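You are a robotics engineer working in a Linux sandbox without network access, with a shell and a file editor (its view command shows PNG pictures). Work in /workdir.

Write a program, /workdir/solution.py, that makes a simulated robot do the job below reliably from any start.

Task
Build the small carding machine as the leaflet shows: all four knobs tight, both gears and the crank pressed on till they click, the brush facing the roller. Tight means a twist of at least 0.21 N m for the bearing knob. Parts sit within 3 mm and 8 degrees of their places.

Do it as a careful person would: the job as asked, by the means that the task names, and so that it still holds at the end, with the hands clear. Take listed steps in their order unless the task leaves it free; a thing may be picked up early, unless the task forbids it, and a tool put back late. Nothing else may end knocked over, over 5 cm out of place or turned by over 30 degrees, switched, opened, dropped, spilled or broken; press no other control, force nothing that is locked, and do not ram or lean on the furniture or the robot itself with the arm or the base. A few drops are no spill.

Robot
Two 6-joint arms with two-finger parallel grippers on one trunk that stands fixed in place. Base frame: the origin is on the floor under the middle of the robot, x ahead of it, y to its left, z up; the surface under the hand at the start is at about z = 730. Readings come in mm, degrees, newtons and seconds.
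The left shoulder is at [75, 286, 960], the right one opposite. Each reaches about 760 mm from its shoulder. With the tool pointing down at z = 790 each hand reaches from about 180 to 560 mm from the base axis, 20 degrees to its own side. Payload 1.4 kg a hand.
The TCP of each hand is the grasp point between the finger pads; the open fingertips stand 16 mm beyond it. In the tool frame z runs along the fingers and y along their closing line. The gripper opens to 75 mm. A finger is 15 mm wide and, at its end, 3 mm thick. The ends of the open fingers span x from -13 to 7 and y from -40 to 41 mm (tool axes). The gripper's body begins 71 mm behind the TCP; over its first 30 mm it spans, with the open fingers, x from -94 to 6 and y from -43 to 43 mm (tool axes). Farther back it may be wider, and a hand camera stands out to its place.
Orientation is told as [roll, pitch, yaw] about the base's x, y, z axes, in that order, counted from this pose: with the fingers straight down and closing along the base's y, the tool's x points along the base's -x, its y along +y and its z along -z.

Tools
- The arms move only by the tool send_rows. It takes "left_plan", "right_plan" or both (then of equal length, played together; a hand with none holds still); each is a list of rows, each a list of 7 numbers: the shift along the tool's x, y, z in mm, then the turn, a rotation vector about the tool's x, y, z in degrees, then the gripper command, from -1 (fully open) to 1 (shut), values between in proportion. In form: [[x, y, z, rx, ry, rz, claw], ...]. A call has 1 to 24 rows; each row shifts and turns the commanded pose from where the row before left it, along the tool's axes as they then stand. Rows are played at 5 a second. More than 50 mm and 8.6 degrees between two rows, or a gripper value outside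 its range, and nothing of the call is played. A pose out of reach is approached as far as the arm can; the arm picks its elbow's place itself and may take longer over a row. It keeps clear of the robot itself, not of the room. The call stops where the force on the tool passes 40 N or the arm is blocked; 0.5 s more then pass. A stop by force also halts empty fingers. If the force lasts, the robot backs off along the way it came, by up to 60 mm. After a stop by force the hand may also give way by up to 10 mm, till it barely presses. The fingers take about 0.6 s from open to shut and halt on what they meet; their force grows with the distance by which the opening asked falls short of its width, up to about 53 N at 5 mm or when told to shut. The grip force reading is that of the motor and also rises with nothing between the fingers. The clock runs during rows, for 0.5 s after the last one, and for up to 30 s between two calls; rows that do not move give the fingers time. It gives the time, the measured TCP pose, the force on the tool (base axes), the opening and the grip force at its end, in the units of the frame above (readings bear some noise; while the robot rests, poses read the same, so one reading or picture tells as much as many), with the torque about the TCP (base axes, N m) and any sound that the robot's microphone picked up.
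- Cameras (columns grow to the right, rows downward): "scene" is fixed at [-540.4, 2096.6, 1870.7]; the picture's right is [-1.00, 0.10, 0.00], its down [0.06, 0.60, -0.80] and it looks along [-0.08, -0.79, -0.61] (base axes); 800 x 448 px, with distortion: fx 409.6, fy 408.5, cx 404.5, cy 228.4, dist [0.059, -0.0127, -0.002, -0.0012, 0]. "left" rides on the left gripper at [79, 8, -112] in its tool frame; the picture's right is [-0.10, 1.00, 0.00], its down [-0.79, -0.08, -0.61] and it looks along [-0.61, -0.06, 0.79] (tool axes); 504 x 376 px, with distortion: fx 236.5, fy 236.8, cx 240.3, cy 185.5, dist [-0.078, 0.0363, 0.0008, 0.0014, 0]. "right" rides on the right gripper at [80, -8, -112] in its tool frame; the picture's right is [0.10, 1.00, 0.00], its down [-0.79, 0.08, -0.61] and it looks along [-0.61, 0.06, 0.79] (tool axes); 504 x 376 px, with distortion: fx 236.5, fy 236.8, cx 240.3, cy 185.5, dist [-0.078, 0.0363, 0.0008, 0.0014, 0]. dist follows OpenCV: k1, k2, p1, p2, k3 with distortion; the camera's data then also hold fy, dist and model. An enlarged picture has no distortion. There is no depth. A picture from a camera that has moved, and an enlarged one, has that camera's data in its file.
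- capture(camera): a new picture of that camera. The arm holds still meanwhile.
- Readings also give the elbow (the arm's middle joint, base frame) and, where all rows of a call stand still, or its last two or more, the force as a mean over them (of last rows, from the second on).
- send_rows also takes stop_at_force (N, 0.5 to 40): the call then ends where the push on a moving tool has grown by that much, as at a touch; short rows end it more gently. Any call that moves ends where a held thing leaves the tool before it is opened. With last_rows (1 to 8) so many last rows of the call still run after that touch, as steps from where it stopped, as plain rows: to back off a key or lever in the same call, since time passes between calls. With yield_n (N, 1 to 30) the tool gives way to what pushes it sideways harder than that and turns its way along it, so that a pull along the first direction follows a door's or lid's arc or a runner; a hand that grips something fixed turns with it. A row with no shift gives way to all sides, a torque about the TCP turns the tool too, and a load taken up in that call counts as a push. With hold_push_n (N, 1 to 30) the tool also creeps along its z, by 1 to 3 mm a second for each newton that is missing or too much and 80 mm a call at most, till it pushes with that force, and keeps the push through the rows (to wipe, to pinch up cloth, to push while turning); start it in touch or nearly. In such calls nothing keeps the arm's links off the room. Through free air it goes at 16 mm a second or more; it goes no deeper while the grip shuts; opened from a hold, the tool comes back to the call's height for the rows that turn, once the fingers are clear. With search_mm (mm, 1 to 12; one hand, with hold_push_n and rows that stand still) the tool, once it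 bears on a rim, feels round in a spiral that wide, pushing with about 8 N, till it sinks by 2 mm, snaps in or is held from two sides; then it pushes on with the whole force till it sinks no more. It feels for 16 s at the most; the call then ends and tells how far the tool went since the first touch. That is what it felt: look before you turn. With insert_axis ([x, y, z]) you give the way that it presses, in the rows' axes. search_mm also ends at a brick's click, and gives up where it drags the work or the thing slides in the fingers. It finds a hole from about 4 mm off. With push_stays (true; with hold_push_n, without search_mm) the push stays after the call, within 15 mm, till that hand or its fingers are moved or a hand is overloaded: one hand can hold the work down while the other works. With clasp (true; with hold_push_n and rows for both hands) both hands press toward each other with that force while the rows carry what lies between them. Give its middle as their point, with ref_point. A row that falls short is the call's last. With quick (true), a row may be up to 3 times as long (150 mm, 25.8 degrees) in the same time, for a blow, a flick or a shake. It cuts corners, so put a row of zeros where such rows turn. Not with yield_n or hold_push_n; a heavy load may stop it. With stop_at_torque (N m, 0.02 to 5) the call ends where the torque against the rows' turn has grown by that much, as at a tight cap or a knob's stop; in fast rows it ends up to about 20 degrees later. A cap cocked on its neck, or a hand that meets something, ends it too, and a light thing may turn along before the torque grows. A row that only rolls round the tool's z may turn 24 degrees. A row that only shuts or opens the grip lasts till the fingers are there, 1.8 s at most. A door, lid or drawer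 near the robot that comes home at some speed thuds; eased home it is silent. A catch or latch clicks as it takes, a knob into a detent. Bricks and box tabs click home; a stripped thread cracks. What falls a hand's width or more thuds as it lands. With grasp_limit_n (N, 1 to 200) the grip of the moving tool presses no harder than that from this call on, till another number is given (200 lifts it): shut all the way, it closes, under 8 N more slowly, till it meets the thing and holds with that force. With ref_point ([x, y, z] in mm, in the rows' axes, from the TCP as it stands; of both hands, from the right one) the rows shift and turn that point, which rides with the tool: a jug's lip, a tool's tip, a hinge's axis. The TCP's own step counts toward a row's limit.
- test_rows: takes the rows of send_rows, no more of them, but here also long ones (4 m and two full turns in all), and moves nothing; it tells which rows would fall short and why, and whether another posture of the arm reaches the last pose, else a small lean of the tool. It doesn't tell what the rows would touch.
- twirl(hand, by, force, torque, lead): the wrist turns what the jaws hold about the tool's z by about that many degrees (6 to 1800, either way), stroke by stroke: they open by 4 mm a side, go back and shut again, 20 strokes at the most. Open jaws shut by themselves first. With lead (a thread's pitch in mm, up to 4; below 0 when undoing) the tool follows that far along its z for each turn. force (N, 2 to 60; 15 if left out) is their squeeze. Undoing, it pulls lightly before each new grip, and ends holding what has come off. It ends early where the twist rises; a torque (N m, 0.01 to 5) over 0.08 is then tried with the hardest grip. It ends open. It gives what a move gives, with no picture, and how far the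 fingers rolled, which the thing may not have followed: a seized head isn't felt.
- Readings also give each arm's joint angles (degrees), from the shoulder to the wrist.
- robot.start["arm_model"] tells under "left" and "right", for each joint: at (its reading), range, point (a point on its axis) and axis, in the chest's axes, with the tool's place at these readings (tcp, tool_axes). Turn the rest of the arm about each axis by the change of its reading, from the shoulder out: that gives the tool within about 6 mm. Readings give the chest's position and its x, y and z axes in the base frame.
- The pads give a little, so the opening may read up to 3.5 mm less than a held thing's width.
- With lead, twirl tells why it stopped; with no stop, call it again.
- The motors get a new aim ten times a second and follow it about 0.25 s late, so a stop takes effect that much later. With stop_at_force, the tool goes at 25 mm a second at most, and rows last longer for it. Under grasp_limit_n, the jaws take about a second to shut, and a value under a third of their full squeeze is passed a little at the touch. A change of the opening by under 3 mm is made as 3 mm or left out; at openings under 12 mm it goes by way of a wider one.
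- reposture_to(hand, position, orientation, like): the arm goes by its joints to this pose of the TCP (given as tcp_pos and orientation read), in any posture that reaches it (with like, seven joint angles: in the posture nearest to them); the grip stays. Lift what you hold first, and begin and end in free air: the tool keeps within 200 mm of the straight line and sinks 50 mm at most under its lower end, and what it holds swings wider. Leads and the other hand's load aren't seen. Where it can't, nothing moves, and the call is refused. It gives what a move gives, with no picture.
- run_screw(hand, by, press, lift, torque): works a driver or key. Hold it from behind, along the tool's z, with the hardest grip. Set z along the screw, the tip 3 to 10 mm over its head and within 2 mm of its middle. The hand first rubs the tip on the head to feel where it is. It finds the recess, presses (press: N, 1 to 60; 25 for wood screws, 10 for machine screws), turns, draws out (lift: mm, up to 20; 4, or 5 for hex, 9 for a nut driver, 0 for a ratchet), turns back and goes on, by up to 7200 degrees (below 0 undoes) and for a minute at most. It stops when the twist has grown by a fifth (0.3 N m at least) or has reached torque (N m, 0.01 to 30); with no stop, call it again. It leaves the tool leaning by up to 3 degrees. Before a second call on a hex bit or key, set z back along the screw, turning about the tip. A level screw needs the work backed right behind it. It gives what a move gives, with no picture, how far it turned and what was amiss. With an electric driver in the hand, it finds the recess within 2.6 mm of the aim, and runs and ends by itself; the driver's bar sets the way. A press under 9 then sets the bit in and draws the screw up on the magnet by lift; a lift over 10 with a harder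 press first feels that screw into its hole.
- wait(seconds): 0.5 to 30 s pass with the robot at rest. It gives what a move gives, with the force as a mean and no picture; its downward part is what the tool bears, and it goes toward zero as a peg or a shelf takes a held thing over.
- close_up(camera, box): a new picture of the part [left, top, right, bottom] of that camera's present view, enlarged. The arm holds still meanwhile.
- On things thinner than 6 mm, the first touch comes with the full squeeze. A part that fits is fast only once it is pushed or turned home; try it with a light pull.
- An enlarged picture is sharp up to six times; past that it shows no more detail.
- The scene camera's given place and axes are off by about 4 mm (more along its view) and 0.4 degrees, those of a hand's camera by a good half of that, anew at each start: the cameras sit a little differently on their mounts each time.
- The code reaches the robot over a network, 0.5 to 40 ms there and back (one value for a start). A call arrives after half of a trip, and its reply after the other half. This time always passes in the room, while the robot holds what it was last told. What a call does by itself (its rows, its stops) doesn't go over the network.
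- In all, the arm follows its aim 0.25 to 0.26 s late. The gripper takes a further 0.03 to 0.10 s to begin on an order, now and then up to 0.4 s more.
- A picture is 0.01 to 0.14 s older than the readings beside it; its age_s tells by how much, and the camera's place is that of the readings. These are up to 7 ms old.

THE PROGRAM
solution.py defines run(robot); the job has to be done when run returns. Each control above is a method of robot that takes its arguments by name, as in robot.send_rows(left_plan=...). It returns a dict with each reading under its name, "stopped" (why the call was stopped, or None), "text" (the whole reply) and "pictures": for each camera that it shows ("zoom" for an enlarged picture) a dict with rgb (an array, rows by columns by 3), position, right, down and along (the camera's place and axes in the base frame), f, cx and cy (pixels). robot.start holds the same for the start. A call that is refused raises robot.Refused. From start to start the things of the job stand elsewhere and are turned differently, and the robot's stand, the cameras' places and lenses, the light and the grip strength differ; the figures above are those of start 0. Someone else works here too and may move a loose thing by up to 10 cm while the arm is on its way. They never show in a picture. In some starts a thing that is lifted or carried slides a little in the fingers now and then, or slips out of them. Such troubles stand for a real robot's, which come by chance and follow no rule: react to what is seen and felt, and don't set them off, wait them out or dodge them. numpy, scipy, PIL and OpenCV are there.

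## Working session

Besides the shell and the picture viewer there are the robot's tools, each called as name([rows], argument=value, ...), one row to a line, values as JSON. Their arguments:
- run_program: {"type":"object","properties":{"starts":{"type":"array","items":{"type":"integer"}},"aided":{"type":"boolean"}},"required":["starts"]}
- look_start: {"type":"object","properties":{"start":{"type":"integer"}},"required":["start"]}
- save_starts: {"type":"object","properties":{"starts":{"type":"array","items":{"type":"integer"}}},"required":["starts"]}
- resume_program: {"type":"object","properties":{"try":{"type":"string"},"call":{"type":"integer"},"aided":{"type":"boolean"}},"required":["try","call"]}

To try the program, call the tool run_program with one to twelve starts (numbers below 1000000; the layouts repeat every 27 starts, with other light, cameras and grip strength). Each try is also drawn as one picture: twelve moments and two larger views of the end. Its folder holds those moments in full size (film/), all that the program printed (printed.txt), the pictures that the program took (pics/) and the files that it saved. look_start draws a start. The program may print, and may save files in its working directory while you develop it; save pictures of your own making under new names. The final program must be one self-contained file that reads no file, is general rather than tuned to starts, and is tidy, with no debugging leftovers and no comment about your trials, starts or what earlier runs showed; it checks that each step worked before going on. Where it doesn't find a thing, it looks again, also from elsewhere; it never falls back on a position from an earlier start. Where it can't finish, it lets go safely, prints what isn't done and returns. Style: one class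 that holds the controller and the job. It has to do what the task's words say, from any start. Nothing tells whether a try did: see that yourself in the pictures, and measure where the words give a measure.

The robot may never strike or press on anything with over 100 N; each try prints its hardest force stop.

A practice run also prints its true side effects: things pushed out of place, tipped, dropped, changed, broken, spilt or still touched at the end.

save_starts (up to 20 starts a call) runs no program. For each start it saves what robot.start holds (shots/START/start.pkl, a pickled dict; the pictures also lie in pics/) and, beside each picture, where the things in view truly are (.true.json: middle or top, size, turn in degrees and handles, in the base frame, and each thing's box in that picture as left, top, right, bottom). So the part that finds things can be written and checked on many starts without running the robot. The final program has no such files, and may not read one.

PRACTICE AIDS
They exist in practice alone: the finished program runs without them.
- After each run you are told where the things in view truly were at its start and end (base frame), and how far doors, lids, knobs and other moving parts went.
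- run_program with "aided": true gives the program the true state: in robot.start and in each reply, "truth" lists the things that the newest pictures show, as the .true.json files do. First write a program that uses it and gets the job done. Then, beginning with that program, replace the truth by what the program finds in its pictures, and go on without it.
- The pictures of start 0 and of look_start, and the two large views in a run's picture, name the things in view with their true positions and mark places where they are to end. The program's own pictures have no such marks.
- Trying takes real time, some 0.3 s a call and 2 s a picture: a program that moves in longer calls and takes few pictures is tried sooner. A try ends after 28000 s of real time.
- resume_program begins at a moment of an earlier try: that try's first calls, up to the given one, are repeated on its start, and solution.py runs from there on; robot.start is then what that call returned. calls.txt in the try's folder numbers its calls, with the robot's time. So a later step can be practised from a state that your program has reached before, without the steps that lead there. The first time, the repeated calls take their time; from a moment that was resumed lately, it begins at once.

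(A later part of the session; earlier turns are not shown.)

```bash
cd /workdir/dev/src; cat i_handling.py
```

```text
    # ------------------------------------------------------------ handling a part

    def views_of(self, thing, hands, spots=()):
        """From each camera, a view of a thing with its surroundings and enlarged ones of the spots it can see."""
        T, views = self.where(thing), []
        for hand in hands:
            views.append(self.snap(hand, carry(T, thing.model.centre + (thing.model.extent + 25) * CUBE)))
            for spot in spots:
                pixel = self.project(views[-1], carry(inverse(self.camera(hand)), [spot]))
                if length(thing.model.extent) > 40 and self.in_view(views[-1], pixel)[0]:
                    views.insert(0, self.snap(hand, spot + 20 * CUBE))
        return views

    def holds(self, hand, width):
        return max(width - 7.5, 0.35 * width) < self.opening(hand) < width + 3

    def watch(self, thing, hands, spots=()):
        """Measure anew how a held part sits in the fingers, and how it stands to what is round it."""
        if not self.holds(thing.parent, self.arms[thing.parent].width):
            raise Trouble(f'the {thing.kind} has left the fingers')
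        if not self.confirm(thing, self.views_of(thing, hands, spots), SLIP, 10 * Z):
            raise Trouble(f'the {thing.kind} is not seen in the fingers')

    def grasp(self, thing, hold):
        """Take a part from the other hand, or take it up from where it lies."""
        hand, giver = hold.hand, thing.parent if isinstance(thing.parent, str) else None
        arm, spot, planned = self.arms[hand], [10 * Z], self.where(thing)
        lean = 0 if giver else LEANS[self.lean_costs(hand, thing, hold.tool[None], np.array([hold.width]), LEANS).argmin()]
        tool, wide = askew(hold.tool, lean), hold.width + SPARE + abs(lean) / 3
        self.fingers(hand, wide)
        self.travel(hand, self.joints_for(hand, planned @ tool @ pose(-BACK_OFF * Z))[0])
        for back in (BACK_OFF, 0):
            self.settle(hand, self.where(thing) @ tool @ pose(-back * Z), spot, 1 + back / 10)
            if giver:
                self.watch(thing, SIDE)
            elif back:
                seen = self.confirm(thing, self.views_of(thing, [hand]), [2, 2, 0.5, 1, 1, 1])
                if not seen or length(difference(planned, self.where(thing))) > 12:
                    thing.checked, thing.left_at = False, None
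                    raise Trouble(f'the {thing.kind} is not where it was')
            else:
                self.loosen(thing, [0.5] * 6)
                self.absorb(self.views_of(thing, [hand]))
        self.settle(hand, self.where(thing) @ tool, spot, 1.0)
        self.fingers(hand, 0)
        if not (self.holds(hand, hold.width) or self.holds(hand, hold.width + abs(lean) / 3)):
            self.fingers(hand, wide)
            self.back_off(hand)
            thing.checked = False
            raise Trouble(f'the grip on the {thing.kind} missed')
        way, held = self.way_out(thing), inverse(self.where(hand)) @ self.where(thing) @ hold.tool
        squared = pose(held[:3, 3] * [1, 0, 1], turning(np.degrees(np.cross(held[:3, 1], Y))) @ held[:3, :3])
        self.believe(thing, hand, squared @ inverse(hold.tool), [0.1] * 6)
        self.loosen(thing, [0.5, 0.4, 0.5 + abs(lean) / 5, 0.8, 1, 0.8], 10 * Z)
        arm.load, arm.width, thing.left_at = thing, hold.width, None
        if giver:
            self.arms[giver].load = None
            self.fingers(giver, self.arms[giver].width + SPARE)
            self.back_off(giver)
        else:
            self.glide(hand, shifted(self.where(hand), way + abs(lean) / 2 * Z), 5)
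        self.watch(thing, SIDE if giver else [hand])

    def back_off(self, hand):
        self.glide(hand, self.where(hand) @ pose(-BACK_OFF * Z))

    def release(self, thing, parent):
        """Open the fingers and draw the hand back; the part then rides on parent."""
        hand = thing.parent
        self.believe(thing, parent, inverse(self.where(parent)) @ self.where(thing), [1, 1, 2, 2, 2, 1])
        self.arms[hand].load, thing.left_at = None, (parent, thing.local)
        self.fingers(hand, self.arms[hand].width + SPARE)
        self.back_off(hand)

    def free_spots(self, model, sides, keep_off):
        """Poses at which a part can lie flat with room round it, also off the (model, pose) pairs in keep_off."""
        bench, set_down, count = self.where(self.bench), self.heights(), 6000
        R = spin(2, self.random.uniform(0, 360, count)) @ sides[self.random.integers(len(sides), size=count)]
        places = carry(bench, self.random.uniform([-160, -540, 0], [160, 640, 0], (count, 3)))
        poses = set_down(model, pose(places, R) @ pose(-model.centre), np.zeros(count, int))
        x, y, _ = np.abs(np.moveaxis(carry(inverse(bench) @ poses, model.cloud[::3]), -1, 0))
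        poses = poses[(x < 162).all(1) & ((y < 437).all(1) | (y > 440).all(1))]
        for shift in [0 * X, *spin(2, np.arange(0, 360, 45)) @ (20 * X)]:
            poses = poses[set_down(model, shifted(poses, shift), np.ones(len(poses), int))[:, 2, 3] < poses[:, 2, 3] + 1]
        return poses[self.room_off(model, poses, keep_off) > 26]

    @staticmethod
    def room_off(model, poses, keep_off):
        """How far a part at each of some poses stays from all the (model, pose) pairs in keep_off."""
        gaps = np.full(len(poses), np.inf)
        for other, T in keep_off:
            points = carry(inverse(T) @ poses, model.cloud[::3])
            gaps = np.minimum(gaps, distance(other, points.reshape(-1, 3)).reshape(points.shape[:2]).min(1))
        return gaps

    def vacate(self, keep_off):
        """Lay aside the loose parts that are in the way of the (model, pose) pairs in keep_off."""
        for thing in self.loose_parts():
            if self.room_off(thing.model, self.where(thing)[None], keep_off)[0] < 14 and not self.relocate(thing, keep_off):
                self.uncover(thing, keep_off)
                self.relocate(thing, keep_off)

    def loose_parts(self):
        return [t for t in self.things if t.kind in LOOSE and t.parent is self.bench and not t.lost]

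    def put_down(self, thing, sides=None, keep_off=()):
        """Lay a held part on a free spot in easy reach, on one of the given sides or else little turned."""
        hand = thing.parent
        if sides is None:
            sides = Rotation.create_group('O').as_matrix()
            sides = sides[np.argsort(-(sides[:, 2] @ self.where(thing)[2, :3]))[:8]]
        poses = self.free_spots(thing.model, sides, keep_off)
        tools = poses @ inverse(thing.local)
        costs = self.hold_costs(hand, tools, np.full(len(tools), self.arms[hand].width), 40 * Z, [thing])
        costs += 3 * (1 - poses[:, 2, 2]) + np.abs(poses[:, 0, 3] - 420) / 40
        costs += length(difference(tools, self.where(hand)[None])) / 150
        costs += 4 * (self.room_off(thing.model, poses, [(FORECOURT, self.where(self.frame))]) < 14)
        if not np.isfinite(costs).any():
            raise Trouble(f'there is no free spot for the {thing.kind}')
        goal = poses[costs.argmin()]
        self.travel(hand, self.joints_for(hand, shifted(goal, 25 * Z) @ inverse(thing.local))[0])
        self.watch(thing, [hand])
        self.settle(hand, shifted(goal, 6 * Z) @ inverse(thing.local), carry(thing.local, [thing.model.centre]), 2.5)
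        self.glide(hand, shifted(goal, -2 * Z) @ inverse(thing.local), 3)
        self.release(thing, self.bench)
        thing.checked = False

    def relocate(self, thing, keep_off=()):
        """Take a part up with the easiest grip, if there is any, and lay it down elsewhere on the same side."""
        self.make_sure(thing)
        grips, starts, side = GRIPS[thing.kind], self.start_costs(thing), self.where(thing)[None, :3, :3]
        hand = min(SIDE, key=lambda hand: (grips.cost + starts[hand]).min())
        best = (grips.cost + starts[hand]).argmin()
        if np.isinf(starts[hand][best]):
            return False
        self.grasp(thing, SimpleNamespace(hand=hand, tool=grips.tool[best], width=grips.width[best]))
        self.put_down(thing, side, keep_off)
        return True

    def uncover(self, thing, keep_off=()):
        """Make room for the fingers round a part by laying aside the loose parts that keep them from it."""
        T = self.where(thing)
        near = sorted((t for t in self.loose_parts() if t is not thing), key=lambda t: self.gap_between(t, thing))
        for count in range(1, min(len(near), 3) + 1):
            if any(np.isfinite(costs).any() for costs in self.start_costs(thing, near[:count]).values()):
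                moved = [self.relocate(t, [(ELBOW_ROOM, pose(T[:3, 3])), (thing.model, T), *keep_off]) for t in near[:count]]
                if any(moved):
                    return
        thing.checked = False
        raise Trouble(f'the {thing.kind} is out of reach')

    def gap_between(self, thing, other):
        return self.room_off(thing.model, self.where(thing)[None], [(other.model, self.where(other))])[0]

    def hand_over(self, thing, hold):
        """Pass a part to the other hand in the given grip, if there is a place where the hands can meet for that."""
        giver, taker, options = thing.parent, hold.hand, []
        poses, own = self.meeting_poses(thing, 12000), inverse(thing.local)
        cost = (self.meeting_costs(giver, poses, own[None]) + self.meeting_costs(taker, poses, hold.tool[None]))[:, 0]
        for k in np.argsort(cost)[:min(np.isfinite(cost).sum(), 60)]:
            q = self.joints_for(giver, poses[k] @ own)[0]
            taking = self.joints_for(taker, poses[k] @ hold.tool @ pose(np.outer([0, -BACK_OFF], Z)))[0]
            centres, radii = self.arm_shape(giver, q)
            room = min(self.clearance(giver, q[None], with_load=True)[0], self.clearance(taker, taking).min(),
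                       self.arms_gap(*self.arm_shape(taker, taking), centres[radii > 20], radii[radii > 20]).min() + 10)
            if room > 25:
                centres, radii = self.read_shape(giver, q)
                seeming = self.arms_gap(*self.read_shape(taker, taking), centres[radii > 9], radii[radii > 9]).min()
                options.append((cost[k] + max(12 - seeming, 0) / 2, q))
                if seeming > 12:
                    break
        if options:
            self.rest(taker)
            self.travel(giver, min(options, key=lambda option: option[0])[1])
            self.grasp(thing, hold)

    def fetch(self, thing, place):
        """Get a part into a hand, in a grip with which it can be put on its seat."""
        grips, ends = GRIPS[thing.kind], self.end_costs(thing, place)
        if all(np.isinf(costs).all() for costs in ends.values()):
            raise Trouble(f'the place of the {place.name} is out of reach')
        if isinstance(thing.parent, str):
            self.watch(thing, [thing.parent])
        for _ in range(8):
            hand = thing.parent
            if not isinstance(hand, str):
                self.make_sure(thing)
                holds = self.plan(thing, self.start_costs(thing), ends)
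                if holds:
                    self.grasp(thing, holds[0])
                elif not self.relocate(thing):
                    self.uncover(thing)
                continue
            turned = grips.turns @ inverse(thing.local)
            costs = self.seat_costs(hand, thing, place, turned, np.full(len(turned), self.arms[hand].width))
            ends['held'] = costs.min()
            holds = self.plan(thing, {side: np.full(len(grips.cost), np.inf) for side in SIDE}, ends)
            if len(holds) == 1:
                thing.local = inverse(turned[costs.argmin()])
                return
            if holds:
                self.hand_over(thing, holds[1])
            else:
                self.put_down(thing)
        raise Trouble(f'there is no good grip on the {thing.kind}')

    def post_watcher(self, thing, spots, way):
        """Bring the free hand's camera to where it sees the spots from another side. Gives the cameras to use."""
        hand = thing.parent
        points = (spots[:, None] + 9 * CUBE).reshape(-1, 3)
        sight = unit(points.mean(0) - self.camera(hand)[:3, 3])
        for q in self.viewpoints(OTHER[hand], points, (230, 300, 380, 470), [self.frame], [sight, -Z], way)[:4]:
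            with contextlib.suppress(Trouble):
                self.go_to(OTHER[hand], q)
                return list(SIDE)
        return [hand]

    def engage(self, thing, place):
        """Line a held part up with its seat and feel it in by a few millimetres. Gives the cameras that see it."""
        hand, way = thing.parent, self.where(self.frame)[:3, :3] @ place.way
        bite = min(place.entry - place.rest + 2, 9)

        def tool(short):
            return self.target(place, short) @ inverse(thing.local)

        def spots():
            return carry(self.target(place, place.entry), place.spots)

        self.travel(hand, self.joints_for(hand, tool(place.entry + place.hover))[0])
        hands = self.post_watcher(thing, spots(), way)
        self.watch(thing, hands)
        if self.frame.support < 0.42 and not self.frame.checked:
            raise Trouble('the frame is not where it was')
        for _ in range(5):
            if place.hover > HOVER:
                self.settle(hand, tool(place.entry + place.hover - 4), carry(thing.local, place.spots), 1.8, way)
                self.watch(thing, hands)
                self.settle(hand, tool(place.entry + place.hover - 8), carry(thing.local, place.spots), 1.2, way)
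            self.settle(hand, tool(place.entry + 8), carry(thing.local, place.spots), 1.8, way)
            self.watch(thing, hands, spots())
            self.settle(hand, tool(place.entry + 1), carry(thing.local, place.spots), 0.8, way, (4.5, 2))
            bottom = tool(place.entry - bite)
            self.glide(hand, bottom, 2.5)
            for radius in (1.5, 3):
                if (self.where(hand) - bottom)[:3, 3] @ way > bite - 4.5:
                    self.stir(hand, tool(place.entry - 2), way, radius, spots().mean(0), FEEL)
                    self.glide(hand, bottom, 2.5)
            self.watch(thing, hands)
            short, aside = self.offset(thing, place)
            if short.max() < place.entry - 2.5 and aside.max() < 2.5:
                return hands
            self.glide(hand, tool(place.entry + place.hover))
        raise Trouble(f'the {thing.kind} does not go in')

    def stir(self, hand, goal, way, radius, point, force):
        """Circle about a pose in a spiral that opens and closes again, bearing lightly against way at a point."""
        across, rows = unit(np.cross(way, [0.1, 1, 0.1])), np.arange(20)[:, None]
        angle, size = rows * 2 * np.pi / 6.5, radius * np.interp(rows, (0, 7, 15, 19), (0.4, 1, 1, 0))
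        self.trace(hand, shifted(goal, size * (np.cos(angle) * across + np.sin(angle) * np.cross(way, across))),
                   np.interp(rows, (0, 2, 17, 19), (0.3, 1, 1, 0)) * self.effort(hand, -force * way, point))

    def set_on(self, thing, place):
        """Put a held part on its seat and let go."""
        hand = thing.parent
        hands = self.engage(thing, place)
        way = self.where(self.frame)[:3, :3] @ place.way
        bottom = self.target(place, place.rest - 2) @ inverse(thing.local)
        self.glide(hand, bottom, 4)
        if (self.where(hand) - bottom)[:3, 3] @ way > 5 or place.axle is not None:
            self.stir(hand, bottom, way, 1.2, carry(self.where(thing), place.spots).mean(0), 2 * FEEL)
        self.release(thing, self.frame)
        self.loosen(self.frame, BUDGE / 2)
        self.frame.checked = False
        return hands

    def review(self, thing, place, hands):
        """See whether a part that was let go stayed where the fingers left it or settled on its seat."""
        views = self.views_of(thing, hands)
        thing.lost = True
        self.absorb(views)
        short = 0 if place.axle is None else self.offset(thing, place)[0][0]
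        trials = [self.try_pose(thing, T, views, [1, 1, 1.5, 2, 2, 1]) for T in (self.where(thing), self.target(place, short))]
        best = max(trials, key=lambda trial: trial.evidence)
        self.restore(best.state)
        if best.support < LIKELY:
            thing.checked = False
            raise Trouble(f'the {place.name} is not seen in its place')
        if thing.kind == 'block' and self.notch_evidence(thing, best.pose, views) < 4:
            thing.checked, thing.left_at = False, None
            raise Trouble(f'the notches of the {place.name} are not seen')

    def is_on(self, thing, place):
        """Whether a part sits on its seat, or far enough on it to be screwed or pressed home."""
        short, aside = self.offset(thing, place)
        allowed = place.entry - 3 if place.rest else 1.8
        return not isinstance(thing.parent, str) and np.abs(short).max() < allowed and aside.max() < 2.5
```

```bash
cd /workdir/dev/src; cat i_screwing.py i_tpress.py i_udrag.py j_job.py
```

```text
    # ------------------------------------------------------------ screwing

    def best_stroke(self, thing, place):
        """The hand, and its tool poses on the frame, that turn a knob clockwise farthest in one go."""
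        grips, frame, options = GRIPS['knob'], self.where(self.frame), []
        tools = place.home @ grips.tool.reshape(len(grips.turns), -1, 4, 4)[:, grips.cost[:len(grips.cost) // len(grips.turns)] == 0]
        for hand in SIDE:
            q, room = self.joints_for(hand, frame @ shifted(tools, np.outer([-2, 7], Z)[:, None, None]))
            free = room.min(0) > 14
            for level in q:
                if free.any():
                    free[free] = self.clearance(hand, level[free], KNOB_OPENING, [thing], beyond=9) > 4
            ahead = np.cumprod([np.roll(free, k, 0) for k in range(16)], 0).sum(0)
            merit = ahead - tools[..., 2, 2] - self.dislike(frame @ tools) * (ahead > 2)
            turn, grip = np.unravel_index(merit.argmax(), merit.shape)
            options.append((merit.max(), hand, tools[turn, grip], 15 * (ahead[turn, grip] - 1)))
        _, hand, first, sweep = max(options, key=lambda option: option[0])
        if sweep < 30:
            raise Trouble(f'no room to turn the {place.name}')
        turns = pose(R=spin(2, -np.linspace(0, sweep, 2 * sweep // 15 + 1)))
        return hand, place.home @ turns @ inverse(place.home) @ first, sweep

    def knob_height(self, thing, place, hand):
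        """Measure how far a knob on its stud still is from its seat."""
        self.believe(thing, self.frame, shifted(place.home, self.offset(thing, place)[0] * Z), [0.2, 0.2, 1.5, 0.5, 0.5, 0.1])
        self.absorb(self.views_of(thing, [hand]))
        if thing.support < LIKELY:
            thing.checked = False
            raise Trouble(f'the {place.name} is not seen on its stud')
        return self.offset(thing, place)[0][0]

    def screw(self, thing, place):
        """Run a knob down its stud, stroke by stroke, till it takes the twist."""
        hand, stroke, sweep = self.best_stroke(thing, place)
        height, spot = self.offset(thing, place)[0][0], [8 * Z]

        def tools(above=0):
            return self.where(self.frame) @ shifted(stroke, (height - 1.5 + above) * Z)

        self.rest(OTHER[hand])
        self.fingers(hand, KNOB_OPENING)
        self.travel(hand, self.joints_for(hand, tools(30)[0])[0])
        for above in (26, 22):
            height = self.knob_height(thing, place, hand)
            self.settle(hand, tools(above)[0], spot, 2)
        for count in range(int(2 * 360 * place.rest / PITCH / sweep) + 5):
            if count % 4 == 1:
                height = self.knob_height(thing, place, hand)
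            self.settle(hand, tools()[0], spot, 2.5, 0 * Z)
            turn, head = tools()[1:], self.where(thing)[:3, 3] + 27 * Z
            efforts = self.effort(hand, -FEEL * Z, head, self.joints_for(hand, turn)[0])
            if self.trace(hand, turn, np.r_[efforts[:-1], np.zeros((1, 6))], opening=0, stop_at_torque=TWIST):
                height = max(height - PITCH * sweep / 360, 0)
                thing.local = shifted(place.home, height * Z)
            else:
                resisted = 'torque' in (self.reading['stopped'] or '') and self.holds(hand, 28)
                self.fingers(hand, KNOB_OPENING)
                height = self.knob_height(thing, place, hand)
                if resisted and height < 0.8:
                    self.glide(hand, shifted(self.where(hand), 25 * Z))
                    return
            reached = length(difference(tools(), self.aimed(hand)[None])).argmin()
            self.trace(hand, tools()[np.r_[reached:0:-2, 0]], opening=KNOB_OPENING, quick=True)
        raise Trouble(f'the {place.name} does not get tight')



    # ------------------------------------------------------------ pressing

    def bearings(self, hand, face, force, run=0.0):
        """Tool poses on a face (z outward) whose fingertips bear on it either side of its middle, with their costs.

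        The face gives way by run.
        """
        around, tilt = grid(np.arange(0, 360, 15), np.arange(-45, 46, 15))
        tips = np.c_[-6 * np.sign(tilt), 0 * tilt, 16 + 0 * tilt]
        tools = pose(R=spin(2, around) @ spin(1, 180 + tilt)) @ pose(-tips)
        near, way, widths = face @ pose(4 * Z) @ tools, face[:3, 2], np.full(len(tools), STRADDLE - SPARE)
        loose = [t for t in self.things if t.parent is self.frame and not any(t is place.part for place in self.seats)]
        costs = np.maximum(self.hold_costs(hand, near, widths, 10 * way, ()),
                           self.hold_costs(hand, shifted(near, -run * way), widths, 10 * way, loose))
        options = []
        for k in np.flatnonzero(np.isfinite(costs)):
            q = self.joints_for(hand, near[k])[0]
            effort = self.effort(hand, -force * way, face[:3, 3], q)
            room = slack(self.as_read(hand, q) + effort)
            if room > 3:
                shapes = self.arm_shape(hand, q, STRADDLE), self.read_shape(hand, q, STRADDLE, effort)
                cost = costs[k] + np.abs(effort).max() / 1.5 + 40 / room
                options.append(SimpleNamespace(hand=hand, tool=tools[k], tip=tips[k], cost=cost, shapes=shapes))
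        return sorted(options, key=lambda option: option.cost)[:30]

    def pair_of_bearings(self, top, hub, run):
        """The best way for one hand to bear down on the face top while the other pushes on the face hub."""
        options = []
        for hand in SIDE:
            for down, push in itertools.product(self.bearings(hand, top, HOLD_DOWN), self.bearings(OTHER[hand], hub, PUSHES[0], run)):
                true, seeming = (self.arms_gap(a[0][None], a[1], *b)[0] for a, b in zip(down.shapes, push.shapes))
                if true > 28:
                    options.append((down.cost + push.cost + max(25 - seeming, 0) / 2, down, push))
        if not options:
            raise Trouble('there is no room for both hands to press')
        return min(options, key=lambda option: option[0])[1:]

    def bear(self, hand, tool, face, newtons):
        """Hold the tool at a pose and push against a face, with one force for each row."""
        efforts = np.outer(newtons, self.effort(hand, -face[:3, 2], face[:3, 3]))
        return self.trace(hand, np.array([tool] * len(efforts)), efforts)

    def press(self, thing, place):
        """Push a part along its axle till it clicks, while the other hand holds the frame down by the nearest knob."""
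        short = self.offset(thing, place)[0][0]
        knob = min((other for other in self.seats if other.kind == 'knob'),
                   key=lambda other: length(other.home[:3, 3] - place.home[:3, 3]))

        def top():
            return self.where(knob.part) @ pose(33 * Z)

        def hub(out=short):
            return self.target(place, out) @ pose(-place.spots[0], spin(1, -90))

        down, push = self.pair_of_bearings(top(), hub(), short)
        self.rest(push.hand)
        for bearing, face in ((down, top), (push, hub)):
            self.fingers(bearing.hand, STRADDLE)
            self.go_to(bearing.hand, self.joints_for(bearing.hand, face() @ pose(14 * Z) @ bearing.tool)[0])
            self.absorb(self.views_of(thing, [bearing.hand]))
        for bearing, face in ((down, top), (push, hub)):
            self.settle(bearing.hand, face() @ bearing.tool, [bearing.tip], 1.2, face()[:3, 2], (6, 3))
        try:
            for force in PUSHES:
                self.bear(down.hand, top() @ down.tool, top(), np.linspace(5, HOLD_DOWN, 6))
                self.glide(push.hand, hub(2) @ push.tool, 3)
                self.bear(push.hand, hub(2) @ push.tool, hub(2), np.interp(range(12), (0, 5, 6, 11), (4, force, force, 0)))
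                self.ease(down.hand, top() @ down.tool)
                if self.clicked:
                    return
            raise Trouble(f'the {place.name} does not click')
        finally:
            for bearing, face in ((push, hub), (down, top)):
                self.ease(bearing.hand, face() @ pose(14 * Z) @ bearing.tool)
            self.loosen(self.frame, BUDGE)


    # ------------------------------------------------------------ moving the frame

    def station(self, place):
        """Where the frame should stand for a seat to be in reach; None if it may stay.

        For the parts that lie across the far rail, a distant frame comes as near as the holders let it, with its
        left end first. For the rest it goes back to where it stood, or nearly so.
        """
        bench = self.where(self.bench)
        ahead = (bench @ FRAME_HOME)[0, 3]
        if max(ahead, self.where(self.frame)[0, 3]) < 560 or self.seats.index(place) > self.seats.index(self.seat_of('knob')):
            return None
        if self.seats.index(place) >= self.seats.index(self.seat_of('washer')):
            return bench @ shifted(FRAME_HOME, -np.interp(ahead, (535, 585), (0, 28)) * X)
        nearer, turn = (np.interp(ahead, (535, 585, 635, 685), values) for values in ((0, 55, 58, 48), (0, 14, 24, 36)))
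        return bench @ nudged(FRAME_HOME, [-nearer, 0, 0, 0, 0, turn])

    def seat_of(self, kind):
        return next(place for place in self.seats if place.kind == kind)

    def stage(self, place):
        """Bring the frame to its station for a seat, one end at a time, with the loose parts out of its way."""
        goal = self.station(place)
        if goal is None or place.kind == 'knob':
            return
        for tolerance in (14, 8, 8, 8, 10, 12):
            start = self.where(self.frame)
            misses = (carry(goal, NEAR_STUDS) - carry(start, NEAR_STUDS)) @ goal[:3, 0]
            if np.abs(misses).max() < tolerance:
                return
            sweep = [(self.frame.model, nudged(start, share * difference(start, goal))) for share in (0.35, 0.7, 1.05)]
            for arm in self.arms.values():
                if arm.load:
                    self.put_down(arm.load, keep_off=sweep)
            self.vacate(sweep)
            end = np.where(np.abs(misses) < tolerance, np.inf, np.abs(misses)).argmin()
            self.drag(NEAR_STUDS[end], (misses[end] + 0.13 * misses[1 - end]) * unit(goal[:3, 0] + start[:3, 0]))
            self.find_frame()

    def stud_grip(self, stud, way):
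        """The hand, and its tool pose on the frame, with which a stud is best drawn along way."""
        grips, options = pose(stud) @ STUD_GRIPS, []
        tools, widths = self.where(self.frame) @ grips, np.full(len(grips), 6.0)
        for hand in SIDE:
            costs = np.maximum(self.hold_costs(hand, tools, widths, 0 * Z, ()),
                               self.hold_costs(hand, shifted(tools, way), widths, -way, self.with_riders(self.frame)))
            for k in np.flatnonzero(np.isfinite(costs)):
                q = self.joints_for(hand, shifted(tools[k], way))[0]
                effort = self.effort(hand, DRAG * unit(way), tools[k, :3, 3] + way, q)
                if slack(self.as_read(hand, q) + 1.5 * effort) > 10:
                    options.append((costs[k] + np.abs(effort).max() / 2 + grips[k, 2, 3] / 8, hand, grips[k]))
        if not options:
            raise Trouble('there is no hold on the frame')
        return min(options, key=lambda option: option[0])[1:]

    def drag(self, stud, way):
        """Take the frame by a stud and draw that end of it along way, with as much force as that turns out to need."""
        frame = self.frame
        hand, grip = self.stud_grip(stud, way)
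        self.fingers(hand, 6 + SPARE)
        self.travel(hand, self.joints_for(hand, self.where(frame) @ grip @ pose(-BACK_OFF * Z))[0])
        for back in (BACK_OFF, 0):
            self.absorb([self.snap(hand, (self.where(frame) @ grip)[:3, 3] + 70 * CUBE)])
            self.settle(hand, self.where(frame) @ grip @ pose(-back * Z), [12 * Z], 1.5 + back / 10)
        self.fingers(hand, 0)
        start = self.where(hand)
        if self.holds(hand, 6):
            goal, force, count = shifted(start, way), DRAG * unit(way), int(length(way) / 5) + 3
            line = shifted(start, np.outer(np.linspace(0, 1, count), way))
            for _ in range(4):
                effort = self.effort(hand, force, line[-1, :3, 3], self.joints_for(hand, line[-1])[0])
                moving = self.trace(hand, line, np.outer(np.minimum(np.arange(1, len(line) + 1) / 3, 1), effort) if len(line) > 2 else effort)
                left = (goal - self.where(hand))[:3, 3] * [1, 1, 0]
                if not moving or left @ unit(way) < 4:
                    break
                force, line = force + 0.25 * left * min(1, 12 / length(left)), np.array([goal] * 2)
            self.ease(hand, self.where(hand))
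        pivot = carry(self.where(frame), [stud * [0, -0.7, 0]])[0]
        before, after = (unit((T[:3, 3] - pivot) * [1, 1, 0]) for T in (start, self.where(hand)))
        turned = pose(pivot, spin(2, np.degrees(np.arcsin(np.cross(before, after)[2])))) @ pose(-pivot) @ self.where(frame)
        self.believe(frame, self.bench, inverse(self.where(self.bench)) @ turned, [5, 4, 0, 0, 0, 3])
        self.fingers(hand, 6 + SPARE)
        self.back_off(hand)

    # ------------------------------------------------------------ the job

    def prepare(self):
        """Find the board, turning the arms to other sides if need be, and then the parts on it."""
        swings = [25, 50, 5]
        while not self.find_bench([self.snap(hand) for hand in SIDE]):
            if not swings:
                raise Trouble('the board is not to be seen')
            swing = swings.pop(0)
            for hand in SIDE:
                with contextlib.suppress(Trouble):
                    self.go_to(hand, self.rest_joints(hand) + swing * np.eye(6)[0])
        for kind in LOOSE:
            self.add_thing(kind, self.bench, np.eye(4), np.ones(6))
        for hand in SIDE:
            self.rest(hand)
        self.survey()

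    def choose(self, place):
        """The part that is in a hand or on the seat already, or else the one that is most easily brought there."""
        parts = [t for t in self.named(place.kind) if not any(t is other.part for other in self.seats)]
        if any(t.lost for t in parts):
            self.survey()
        parts = [t for t in parts if not t.lost]
        if not parts:
            raise Trouble(f'no {place.kind} is to be seen')
        for thing in parts:
            if len(parts) == 1 or isinstance(thing.parent, str) or length(self.offset(thing, place)).max() < 70:
                return thing
        ends, grips = self.end_costs(parts[0], place), GRIPS[place.kind]
        return min(parts, key=lambda t: min((grips.cost + cost + np.minimum(ends[hand], 30)).min()
                                            for hand, cost in self.start_costs(t).items()))

    def mount(self, place):
        """Fill one seat of the leaflet, starting over after each trouble."""
        self.clicked = False
        for attempt in range(TRIES):
            self.whim = 2 * attempt * unit(self.random.normal(size=3))
            try:
                if attempt:
                    self.recover(attempt % 3 == 0)
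                return self.fit_part(place)
            except Trouble as trouble:
                print(f'{place.name}: {trouble}')
        raise Trouble(f'the {place.name} could not be fitted')

    def fit_part(self, place):
        self.stage(place)
        if place.axle is not None and not any(arm.load for arm in self.arms.values()):
            self.vacate([(FORECOURT, self.where(self.frame))])
        thing = self.choose(place)
        self.make_sure(thing)
        if not self.is_on(thing, place):
            self.fetch(thing, place)
            self.review(thing, place, self.set_on(thing, place))
            if not self.is_on(thing, place):
                thing.checked = False
                raise Trouble(f'the {place.name} does not sit right')
        if place.kind == 'knob':
            self.screw(thing, place)
        if place.axle is not None and not self.clicked:
            self.press(thing, place)
        self.fasten(thing, place)

    def fasten(self, thing, place):
        """Count a part as mounted: from now on it rides on the frame, on its seat."""
        doubt = [0.9, 0.4, 0.2, 0.1, 0.1, 0.3] if 'roller' in place.kind else [0.4, 0.4, 0.2, 0.3, 0.3, 0.3]
        self.believe(thing, self.frame, inverse(self.where(self.frame)) @ self.target(place), doubt)
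        place.part = thing

    def withdraw(self, hand):
        """Take a hand back, letting go of all but its load. A load that has gone is looked for below where it was."""
        arm, thing = self.arms[hand], self.arms[hand].load
        if thing and not self.holds(hand, arm.width):
            arm.load, thing.lost, thing.checked = None, True, False
            below = self.heights()(thing.model, self.where(thing)[None], np.ones(1, int))[0]
            self.believe(thing, self.bench, inverse(self.where(self.bench)) @ below, np.ones(6))
        if not arm.load and arm.claw == 1:
            self.fingers(hand, self.opening(hand) + SPARE)
        self.rest(hand)

    def recover(self, afresh):
        """Get the hands clear and the frame's place right after a trouble; afresh, a held part is laid down too."""
        for hand in SIDE:
            with contextlib.suppress(Trouble):
                self.withdraw(hand)
        self.find_frame()
        for arm in self.arms.values():
            if arm.load and afresh:
                self.put_down(arm.load)

    def check(self):
        """Look the machine over. A seat whose part only rests on it, and has gone, counts as empty again."""
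        self.match(self.find_frame(), self.with_riders(self.frame))
        for place in self.seats:
            thing = place.part
            if place.kind in ('chute', 'pick', 'brush') and thing.mass > 10 and thing.support < 0.4:
                place.part, thing.checked = None, False
                self.make_sure(thing)
                if self.is_on(thing, place):
                    self.fasten(thing, place)

    def clear_away(self):
        """Lay down whatever is still held and take both hands back."""
        for hand, arm in self.arms.items():
            for _ in range(3):
                with contextlib.suppress(Trouble):
                    self.withdraw(hand)
                    if arm.load:
                        self.put_down(arm.load)
                        self.rest(hand)

    def build(self):
        """Work through the leaflet, and tell what came of it."""
        try:
            self.prepare()
            for _ in range(2):
                for place in self.seats:
                    if place.part is None:
                        self.mount(place)
                self.check()
                if all(place.part for place in self.seats):
                    break
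        except Trouble as trouble:
            print(f'Stopped: {trouble}.')
        self.clear_away()
        missing = [place.name for place in self.seats if place.part is None]
        print('Not done: ' + ', '.join(missing) if missing else 'The carding machine is built.')


def run(robot):
    CardingMachineBuilder(robot).build()
```

```bash
cd /workdir/dev/src; cat c_kit2.py d_state.py; sed -n 1,204p a_geometry.py | grep -n "JOINT_\|def slack" ; sed -n '/^def slack/,/^def arm_spheres/p' a_geometry.py
```

```text
# ---------------------------------------------------------------- grips and seats

SPARE = 10  # by so much the fingers stand wider than the part before and after a grip
BACK_OFF = 32  # from so far behind the grip the hand comes in
HOVER = 12  # so far short of the first touch a part is lined up with its seat
KNOB_OPENING = 42  # the fingers swing back round a knob at this width
PITCH = 1.0
TWIST = 0.35  # N m at which a knob is left; it is tight from 0.21 on
FEEL = 2.5  # N with which a part feels for its seat
STRADDLE = 12  # the fingers' width when they press a part along an axle
HOLD_DOWN = 25  # N with which one hand holds the frame down while the other presses
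PUSHES = (27, 33)  # N with which a part is pressed on, till it clicks
DRAG = 6  # N with which a hand starts to draw one end of the frame
HANDOVER = 8  # what passing a part from hand to hand costs when grips are compared
TOO_COSTLY = 60  # from this cost on, a part is rather laid down nearer first
LEANS = np.array([0, -8, 8, -16, 16, -24, 24])  # a distant part is taken askew, and rights itself between the fingers


def pinch(spot, axis, width, depths, cost=0.0, both_ways=False):
    """Grips that close along a coordinate axis on a spot, from all round; depth is the spot's z in the tool."""
    square = np.roll(np.eye(3), axis - 1, 0)
    return [(pose(spot, square @ spin(1, pitch) @ spin(2, roll)) @ pose(-depth * Z), width, cost + 0.3 * (depth - depths[0]))
            for pitch in range(0, 360, 10) for roll in (0, 180)[:1 + both_ways] for depth in depths]


def askew(tools, lean):
    """Tool poses leaned toward one finger, about the middle of the pads."""
    return tools @ pose(8 * Z, spin(0, lean)) @ pose(-8 * Z)


def make_grips(kind, turns, *pinches):
    """All grips on a part. Those that differ only by one of the part's own symmetries form a family."""
    model = MODELS[kind]
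    tool, width, cost = map(np.array, zip(*itertools.chain(*pinches)))
    centres = carry(tool, hand_centres(width + 5))
    gap = distance(model, centres.reshape(-1, 3)).reshape(len(tool), -1) - HAND_SPHERES[:, 3]
    fits, count = np.flatnonzero(gap.min(1) > 1), len(turns)
    return SimpleNamespace(tool=(turns[:, None] @ tool[fits]).reshape(-1, 4, 4), width=np.tile(width[fits], count),
                           cost=np.tile(cost[fits], count), turns=turns)


def symmetries(axis, step, flip=None):
    """Turns about an axis, and also upside down about the point flip."""
    turns = pose(R=spin(axis, np.arange(0, 360, step)))
    if flip is None:
        return turns
    return np.concatenate([turns, turns @ pose(flip, spin((axis + 1) % 3, 180)) @ inverse(pose(flip))])


def bar_grips(kind, height):
    places = [(0, 0, 18), (25, 0, 18), (55, 0, 18), (80, 0, 18), (0, 2, height), (65, 2, height), (88, 2, height)]
    return make_grips(kind, symmetries(2, 180), *[pinch((0, y, 0), axis, width, (11.5, 15), (y / 45) ** 2, True)
                                                  for y, axis, width in places])


GRIPS = {
    'block': bar_grips('block', 16),
    'cap': bar_grips('cap', 14),
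    'chute': make_grips('chute', symmetries(2, 180), *[pinch((0, y, 13), 0, 52, (10,), y / 40, True) for y in (0, 22, 44)],
                        *[pinch((24, y, 15), 0, 4, (12,), 3, True) for y in (-25, 0, 25)]),
    'small roller': make_grips('small roller', symmetries(0, 20), pinch((0, 0, 0), 1, 48.5, (4, 8), 2),
                               *[pinch((0, 0, r), 0, 60, (8,), 0, True) for r in (13.5, 16)]),
    'large roller': make_grips('large roller', symmetries(0, 20), *[pinch((0, 0, r), 0, 54, (8,), 0, True) for r in (24, 36)]),
    'washer': make_grips('washer', symmetries(2, 20, 2 * Z), pinch((0, 0, 2), 1, 21.8, (11, 13, 15))),
    'knob': make_grips('knob', symmetries(2, 15), pinch((0, 0, 27), 1, 28, (8, 12)), pinch((0, 0, 9), 1, 14.6, (10,), 4),
                       pinch((0, 0, 16.5), 2, 33, (10,), 5)[:1], pinch((0, 0, 16.5), 2, 33, (14,), 6)[:1]),
    'large gear': make_grips('large gear', symmetries(0, 20, 0 * Z), pinch((0, 0, 36), 0, 10, (8,)), pinch((0, 0, 48), 0, 10, (8,), 1)),
    'small gear': make_grips('small gear', symmetries(0, 20, 0 * Z), pinch((0, 0, 0), 1, 43, (10, 13)), pinch((0, 0, 15), 0, 10, (10,))),
    'crank': make_grips('crank', symmetries(0, 360), pinch((0, 0, 0), 1, 23, (11, 13), 0, True), pinch((-1, 0, 32), 1, 13.4, (10,), 0, True),
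                        pinch((-1, 0, 32), 0, 7.5, (8,), 1, True), *[pinch((x, 0, 55.5), axis, 16.4, (10,), 2, True) for x in (-20, -30) for axis in (1, 2)]),
    'pick': make_grips('pick', symmetries(2, 15), pinch((0, 0, 36), 1, 14.2, (6, 11)), pinch((0, 0, 16), 1, 14.2, (6, 11), 1)),
    'brush': make_grips('brush', symmetries(2, 360), *[pinch((0, 0, z), 0, 48, (8, 12), 0, True) for z in (14, 38)],
                        *[pinch((x, 0, 42), 1, 15.7, (10,), 2, True) for x in (-14, 0, 14)],
                        *[pinch((0, 0, -14), axis, 10.6, (10,), 3, True) for axis in (0, 1)]),
}


# The frame is drawn along the board by its near studs.
NEAR_STUDS = np.array([[-40, 108, 0], [-40, -108, 0.0]])
STUD_GRIPS = np.array([turn @ tool for turn in symmetries(2, 20) for z in (88, 108) for tool, _, _ in pinch((0, 0, z), 1, 6, (12,))])


def seat(name, kind, place, entry, spots, way=Z, turn=np.eye(3), rest=0, axle=None, hover=HOVER):
    """A part's place on the frame. Its spots meet the frame when it is still entry short of there, along way."""
    return SimpleNamespace(name=name, kind=kind, home=pose(place, turn), entry=entry, way=way, rest=rest, axle=axle,
                           hover=hover, spots=np.array(spots, float), part=None)


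def leaflet():
    """The seats in the order in which they are filled."""
    rails = {'far': 40, 'near': -40}
    studs = {f'{rail} {end}': (x, y) for rail, x in rails.items() for end, y in (('left', 108), ('right', -108))}
    return [
        seat('feed chute', 'chute', (0, 122.5, 48), 9, [(0, -27.5, 0), (0, 27.5, 0)]),
        *[seat(f'{rail} block', 'block', (x, 0, 74), 47, [(0, -108, -8), (0, 108, -8)]) for rail, x in rails.items()],
        seat('large roller', 'large roller', (0, -40.5, 82), 6, [(-40, 0, -5), (40, 0, -5)], hover=54),
        seat('small roller', 'small roller', (0, 40.5, 82), 6, [(-40, 0, -5), (40, 0, -5)], hover=26),
        *[seat(f'{rail} cap', 'cap', (x, 0, 89), 31, [(0, -108, -7), (0, 108, -7)]) for rail, x in rails.items()],
        *[seat(f'{stud} washer', 'washer', (*at, 96), 17, [(0, 0, 0)]) for stud, at in studs.items()],
        *[seat(f'{stud} knob', 'knob', (*at, 100), 13, [(0, 0, 0)], rest=6) for stud, at in studs.items()],
        seat('large gear', 'large gear', (-59, 40.5, 82), 10.5, [(5, 0, 0)], -X, rest=3.5, axle=4),
        seat('small gear', 'small gear', (-59, -40.5, 82), 24, [(5, 0, 0)], -X, rest=13, axle=3),
        seat('crank', 'crank', (-71, -40.5, 82), 13, [(6, 0, 0)], -X, spin(0, 180), rest=3.5, axle=3),
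        seat('pick', 'pick', (42, 172, 74), 50, [(0, 0, -50)]),
        seat('brush', 'brush', (0, -130, 62), 26, [(0, 0, -26)]),
    ]
# ---------------------------------------------------------------- the controller and the job

# An arm's part of the filter state: joint offsets, joint flex per N m, arm mount, camera mount, and what holds
# for the present posture only: the joints' play and a shift of the tool.
OFFSET, FLEX, BASE, MOUNT, PLAY, SHIFT = (slice(k, k + 6) for k in range(0, 36, 6))
PASSING = slice(PLAY.start, None)
USUAL_FLEX = np.array([0, 0.05, 0.05, 0.5, 0.7, 0.7])
ARM_DOUBT = np.r_[[1.5, 1.5, 1.5, 3, 3, 3], 0.4 * USUAL_FLEX + 0.001, [3.0] * 3, [1.2] * 3, [1.6] * 3, [0.3] * 3,
                  [0.1, 0.07, 0.07, 0.13, 0.13, 0.15], [1.1] * 3]

TRIES = 6  # how often a seat is tried before the job is given up
FOUND = 0.55  # the share of its edges that must show for a thing to count as seen
LIKELY = 0.45  # the share that is enough where the thing is expected
GLARE = 205  # from this brightness on, metal shows no colour
SLIP = np.array([1.2, 0.15, 1.2, 0.4, 2.5, 0.4])  # how a held part may have moved in the fingers between two looks
BUDGE = np.array([0.6, 0.6, 0, 0, 0, 0.15])  # how the frame may have moved after a touch


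class Trouble(Exception):
    """A step did not go as planned."""


class CardingMachineBuilder:
    def __init__(self, robot):
        self.robot = robot
        self.reading = robot.start
        self.random = np.random.default_rng(0)
        self.things = []
        self.seats = leaflet()
        self.clicked = False
        self.whim = np.zeros(3)
        self.cov = np.zeros((0, 0))
        self.arms = {}
        for hand in SIDE:
            lens = robot.start['pictures'][hand]
            read = self.read_pose(hand)
            self.arms[hand] = SimpleNamespace(
                slot=self.new_slot(ARM_DOUBT), errors=np.zeros(len(ARM_DOUBT)), lens=lens, gain=np.ones(3),
                mount=inverse(read) @ self.picture_pose(lens), aim=read, sag=np.zeros(6), claw=-1.0, load=None, width=0.0,
                joints=self.read_joints(hand))
        self.bench = self.add_thing('bench', None, np.eye(4), [25, 30, 3, 0.1, 0.1, 3])
        self.frame = self.add_thing('frame', self.bench, FRAME_HOME, [1, 1, 0.1, 0.05, 0.05, 0.3])
        for kind, place in HOLDERS:
            self.add_thing(kind, self.bench, pose(place), [0.7, 0.7, 0.3, 1, 1, 1])

    # ------------------------------------------------------------ what is believed

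    def new_slot(self, doubt):
        start = len(self.cov)
        self.cov = np.pad(self.cov, (0, len(doubt)))
        self.cov[start:, start:] = np.diag(np.square(doubt))
        return slice(start, len(self.cov))

    def add_thing(self, kind, parent, local, doubt):
        """Enter a thing that rides on parent: a thing, a hand's name, or None for the room."""
        thing = SimpleNamespace(kind=kind, model=MODELS[kind], parent=parent, local=local, slot=self.new_slot(doubt),
                                lost=True, checked=True, left_at=None, support=0.0, mass=0.0, evidence=0.0,
                                margin=0.0)
        self.things.append(thing)
        return thing

    def believe(self, thing, parent, local, doubt):
        """Replace what is known of a thing's place."""
        thing.parent, thing.local, thing.lost = parent, local, False
        self.cov[thing.slot] = self.cov[:, thing.slot] = 0
        self.loosen(thing, doubt)

    def loosen(self, thing, doubt, pivot=None):
        """Add doubt along and about the parent's axes; the turns are about the pivot or the thing's origin."""
        spread = np.diag(np.array(doubt, float))
        if pivot is not None:
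            spread[:3, 3:] = np.cross(np.radians(spread[3:, 3:]), thing.local[:3, 3] - pivot).T
        self.cov[thing.slot, thing.slot] += spread @ spread.T

    def mistrust(self, hand):
        """Allow for the tool standing much farther from its readings than is usual."""
        entries = np.arange(len(self.cov))[self.arms[hand].slot][PASSING]
        self.cov[entries, entries] += np.square(4 * ARM_DOUBT[PASSING])

    def read_pose(self, hand):
        R = Rotation.from_euler('xyz', self.reading[hand + '_orientation'], degrees=True).as_matrix()
        return pose(self.reading[hand + '_tcp_pos'], R @ DOWN)

    def read_joints(self, hand):
        return np.delete(self.reading[hand + '_joint angles'], 2)

    def opening(self, hand):
        return self.reading[hand + '_width']

    @staticmethod
    def picture_pose(picture):
        u, _, vt = np.linalg.svd(np.column_stack([picture['right'], picture['down'], picture['along']]))
        return pose(picture['position'], u @ vt)

    def joint_error(self, hand, q):
        errors = self.arms[hand].errors
        return errors[OFFSET] + errors[PLAY] + (USUAL_FLEX + errors[FLEX]) * weight_torques(hand, q)

    def base_error(self, hand):
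        shoulder, errors = pose(SHOULDER * [1, SIDE[hand], 1]), self.arms[hand].errors
        return shifted(nudged(shoulder, errors[BASE]), errors[SHIFT]) @ inverse(shoulder)

    def tool_at(self, hand, q):
        return self.base_error(hand) @ forward(hand, q)[0]

    def joints_for(self, hand, tools):
        """True joint angles for true tool poses, and the room that is left, also to what the robot reads."""
        q, room = backward(hand, inverse(self.base_error(hand)) @ tools)
        return q, np.minimum(room, slack(q - self.arms[hand].errors[OFFSET]))

    def joints(self, hand):
        q = self.read_joints(hand)
        return q + self.joint_error(hand, q)

    def where(self, what):
        """The true pose of a thing or of a hand's tool."""
        if what is None:
            return np.eye(4)
        if isinstance(what, str):
            read, true = forward(what, [self.read_joints(what), self.joints(what)])[0]
            return self.base_error(what) @ true @ inverse(read) @ self.read_pose(what)
        return self.where(what.parent) @ what.local

    def sensitivity(self, what):
        """How a thing or a tool moves with each entry of the filter state, as twists."""
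        M = np.zeros((6, len(self.cov)))
        if isinstance(what, str):
            _, points, axes = forward(what, self.joints(what))
            each = np.radians(np.c_[np.cross(points, axes), axes]).T
            flex = each * weight_torques(what, self.read_joints(what))
            M[:, self.arms[what].slot] = np.c_[each, flex, twists(points[0]), np.zeros((6, 6)), each, np.eye(6, 3)]
        elif what is not None:
            parent = self.where(what.parent)
            M = self.sensitivity(what.parent)
            M[:, what.slot] = twists((parent @ what.local)[:3, 3], parent[:3, :3])
        return M

    def camera(self, hand):
        arm = self.arms[hand]
        return self.where(hand) @ nudged(arm.mount, arm.errors[MOUNT])

    def camera_sensitivity(self, hand):
        M = self.sensitivity(hand)
        M[:, self.arms[hand].slot][:, MOUNT] = twists(self.camera(hand)[:3, 3], self.where(hand)[:3, :3])
        return M

    def correct(self, change):
        for arm in self.arms.values():
            arm.errors = arm.errors + change[arm.slot]
        for thing in self.things:
            if change[thing.slot].any():
                thing.local = nudged(thing.local, change[thing.slot])

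    def snapshot(self):
        return self.cov.copy(), [a.errors for a in self.arms.values()], [t.local for t in self.things]

    def restore(self, snapshot):
        self.cov = snapshot[0].copy()
        for arm, errors in zip(self.arms.values(), snapshot[1]):
            arm.errors = errors
        for thing, local in zip(self.things, snapshot[2]):
            thing.local = local

    def take_reading(self, reply):
        """Keep a move's readings. What was learned for one posture fades as the joints turn."""
        self.reading = reply
        self.clicked |= 'snap' in reply.get('heard', '')
        for hand, arm in self.arms.items():
            q = self.read_joints(hand)
            travel = np.abs(q - arm.joints)
            keep = np.exp(-np.r_[travel / 6 + travel.max() / 30, [travel[:3].max() / 60] * 3])
            entries = np.arange(len(self.cov))[arm.slot][PASSING]
            arm.joints, arm.errors = q, arm.errors.copy()
            arm.errors[PASSING] *= keep
            self.cov[entries] *= keep[:, None]
            self.cov[:, entries] *= keep
            self.cov[entries, entries] += (1 - keep ** 2) * ARM_DOUBT[PASSING] ** 2

96:JOINT_LOW = np.array([-148, -88, 2, -88, 2, -118.0])
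97:JOINT_HIGH = np.array([173, 118, 175, 88, 178, 118.0])
144:def slack(q):
146:    free = np.minimum(q - JOINT_LOW, JOINT_HIGH - q) - [6, 6, 0, 6, 20, 6]
def slack(q):
    """How much room (about mm) joint angles leave to the stretched arm and to the joints' limits."""
    free = np.minimum(q - JOINT_LOW, JOINT_HIGH - q) - [6, 6, 0, 6, 20, 6]
    bend = np.radians(q[..., 2]) - np.arctan2(FOREARM[2], FOREARM[0])
    return np.minimum((UPPER_ARM + length(FOREARM)) * (1 - np.cos(np.maximum(bend, 0) / 2)), 4 * free.min(-1))


def strain(room):
    """The cost of working with little room: an arm that is nearly stretched follows its aim badly."""
    return 25 / room + (19 / room) ** 4


def weight_torques(hand, q):
    """Rough torque (N m) of the arm's own weight about each joint."""
    tool, points, axes = forward(hand, q)
    links = (points[..., 1:5, :] + points[..., 2:6, :]) / 2
    centres = np.concatenate([links, carry(tool, [[-35, 0, -90]])], -2)
    newtons = np.array([14, 10, 4.5, 4, 7.0])
    beyond = np.arange(5) >= np.arange(6)[:, None] - 1
    arms = ((centres[..., None, :, :] - points[..., None, :]) * (newtons * beyond)[..., None]).sum(-2)
    return (np.cross(arms, -Z) * axes).sum(-1) / 1000


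def hand_outline(opening):
    """Convex pieces of a hand in its tool frame, as corner points."""
    finger = np.array([[7.5, 0, 17], [7.5, 4, 17], [-7.5, 0, 17], [-7.5, 4, 17], [8, 0, -66], [8, 27, -66],
                       [8, 25, -48], [-58, 0, -41], [-58, 20, -41], [-58, 0, -66]]) + [0, opening / 2 - 0.5, 0]
    knuckle = np.array(list(itertools.product((-95, -50), (opening / 2 - 12, opening / 2 + 20), (-52, -66))))
    body = np.array(list(itertools.product((-95, 8), (-48, 48), (-62, -100))))
    return [finger, finger * [1, -1, 1], knuckle, knuckle * [1, -1, 1], body]


def hand_spheres():
    """Spheres (x, y, z, radius, finger side) that fill a shut hand in its tool frame."""
    rows = [(14, 1.8, (-5, 0, 5)), (7, 2.4, (-10, -3, 4.5)), (-1, 3.2, (-17, -7, 4)), (-10, 4.2, (-24, -15, -6, 3)),
            (-22, 6.5, (-33, -21, -10, 1)), (-36, 9.5, (-43, -28, -14, -2)), (-52, 12.5, (-50, -35, -20, -5))]
    spheres = [(x, side * r, z, r, side) for z, r, xs in rows for x in xs for side in (1, -1)]
    spheres += [(x, side * 6, -63, 13, side) for x in (-82, -66) for side in (1, -1)]
    spheres += [(x, y, -78, 16, 0) for x in (-79, -55, -31, -8) for y in (-29, 0, 29)]
    spheres += [(-44, 0, z, 32, 0) for z in (-110, -140, -170, -195)] + [(-81, 0, -102, 19, 0)]
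    spheres += [(x, 0, -125, 12, 0) for x in (0, 20, 40, 60)] + [(89, y, -122, 17, 0) for y in (-8, 8)]
    return np.array(spheres, float)


HAND_SPHERES = hand_spheres()


def hand_centres(opening):
    return HAND_SPHERES[:, :3] + np.multiply.outer(opening, HAND_SPHERES[:, 4:] * Y / 2)


def arm_spheres(hand, q):
```

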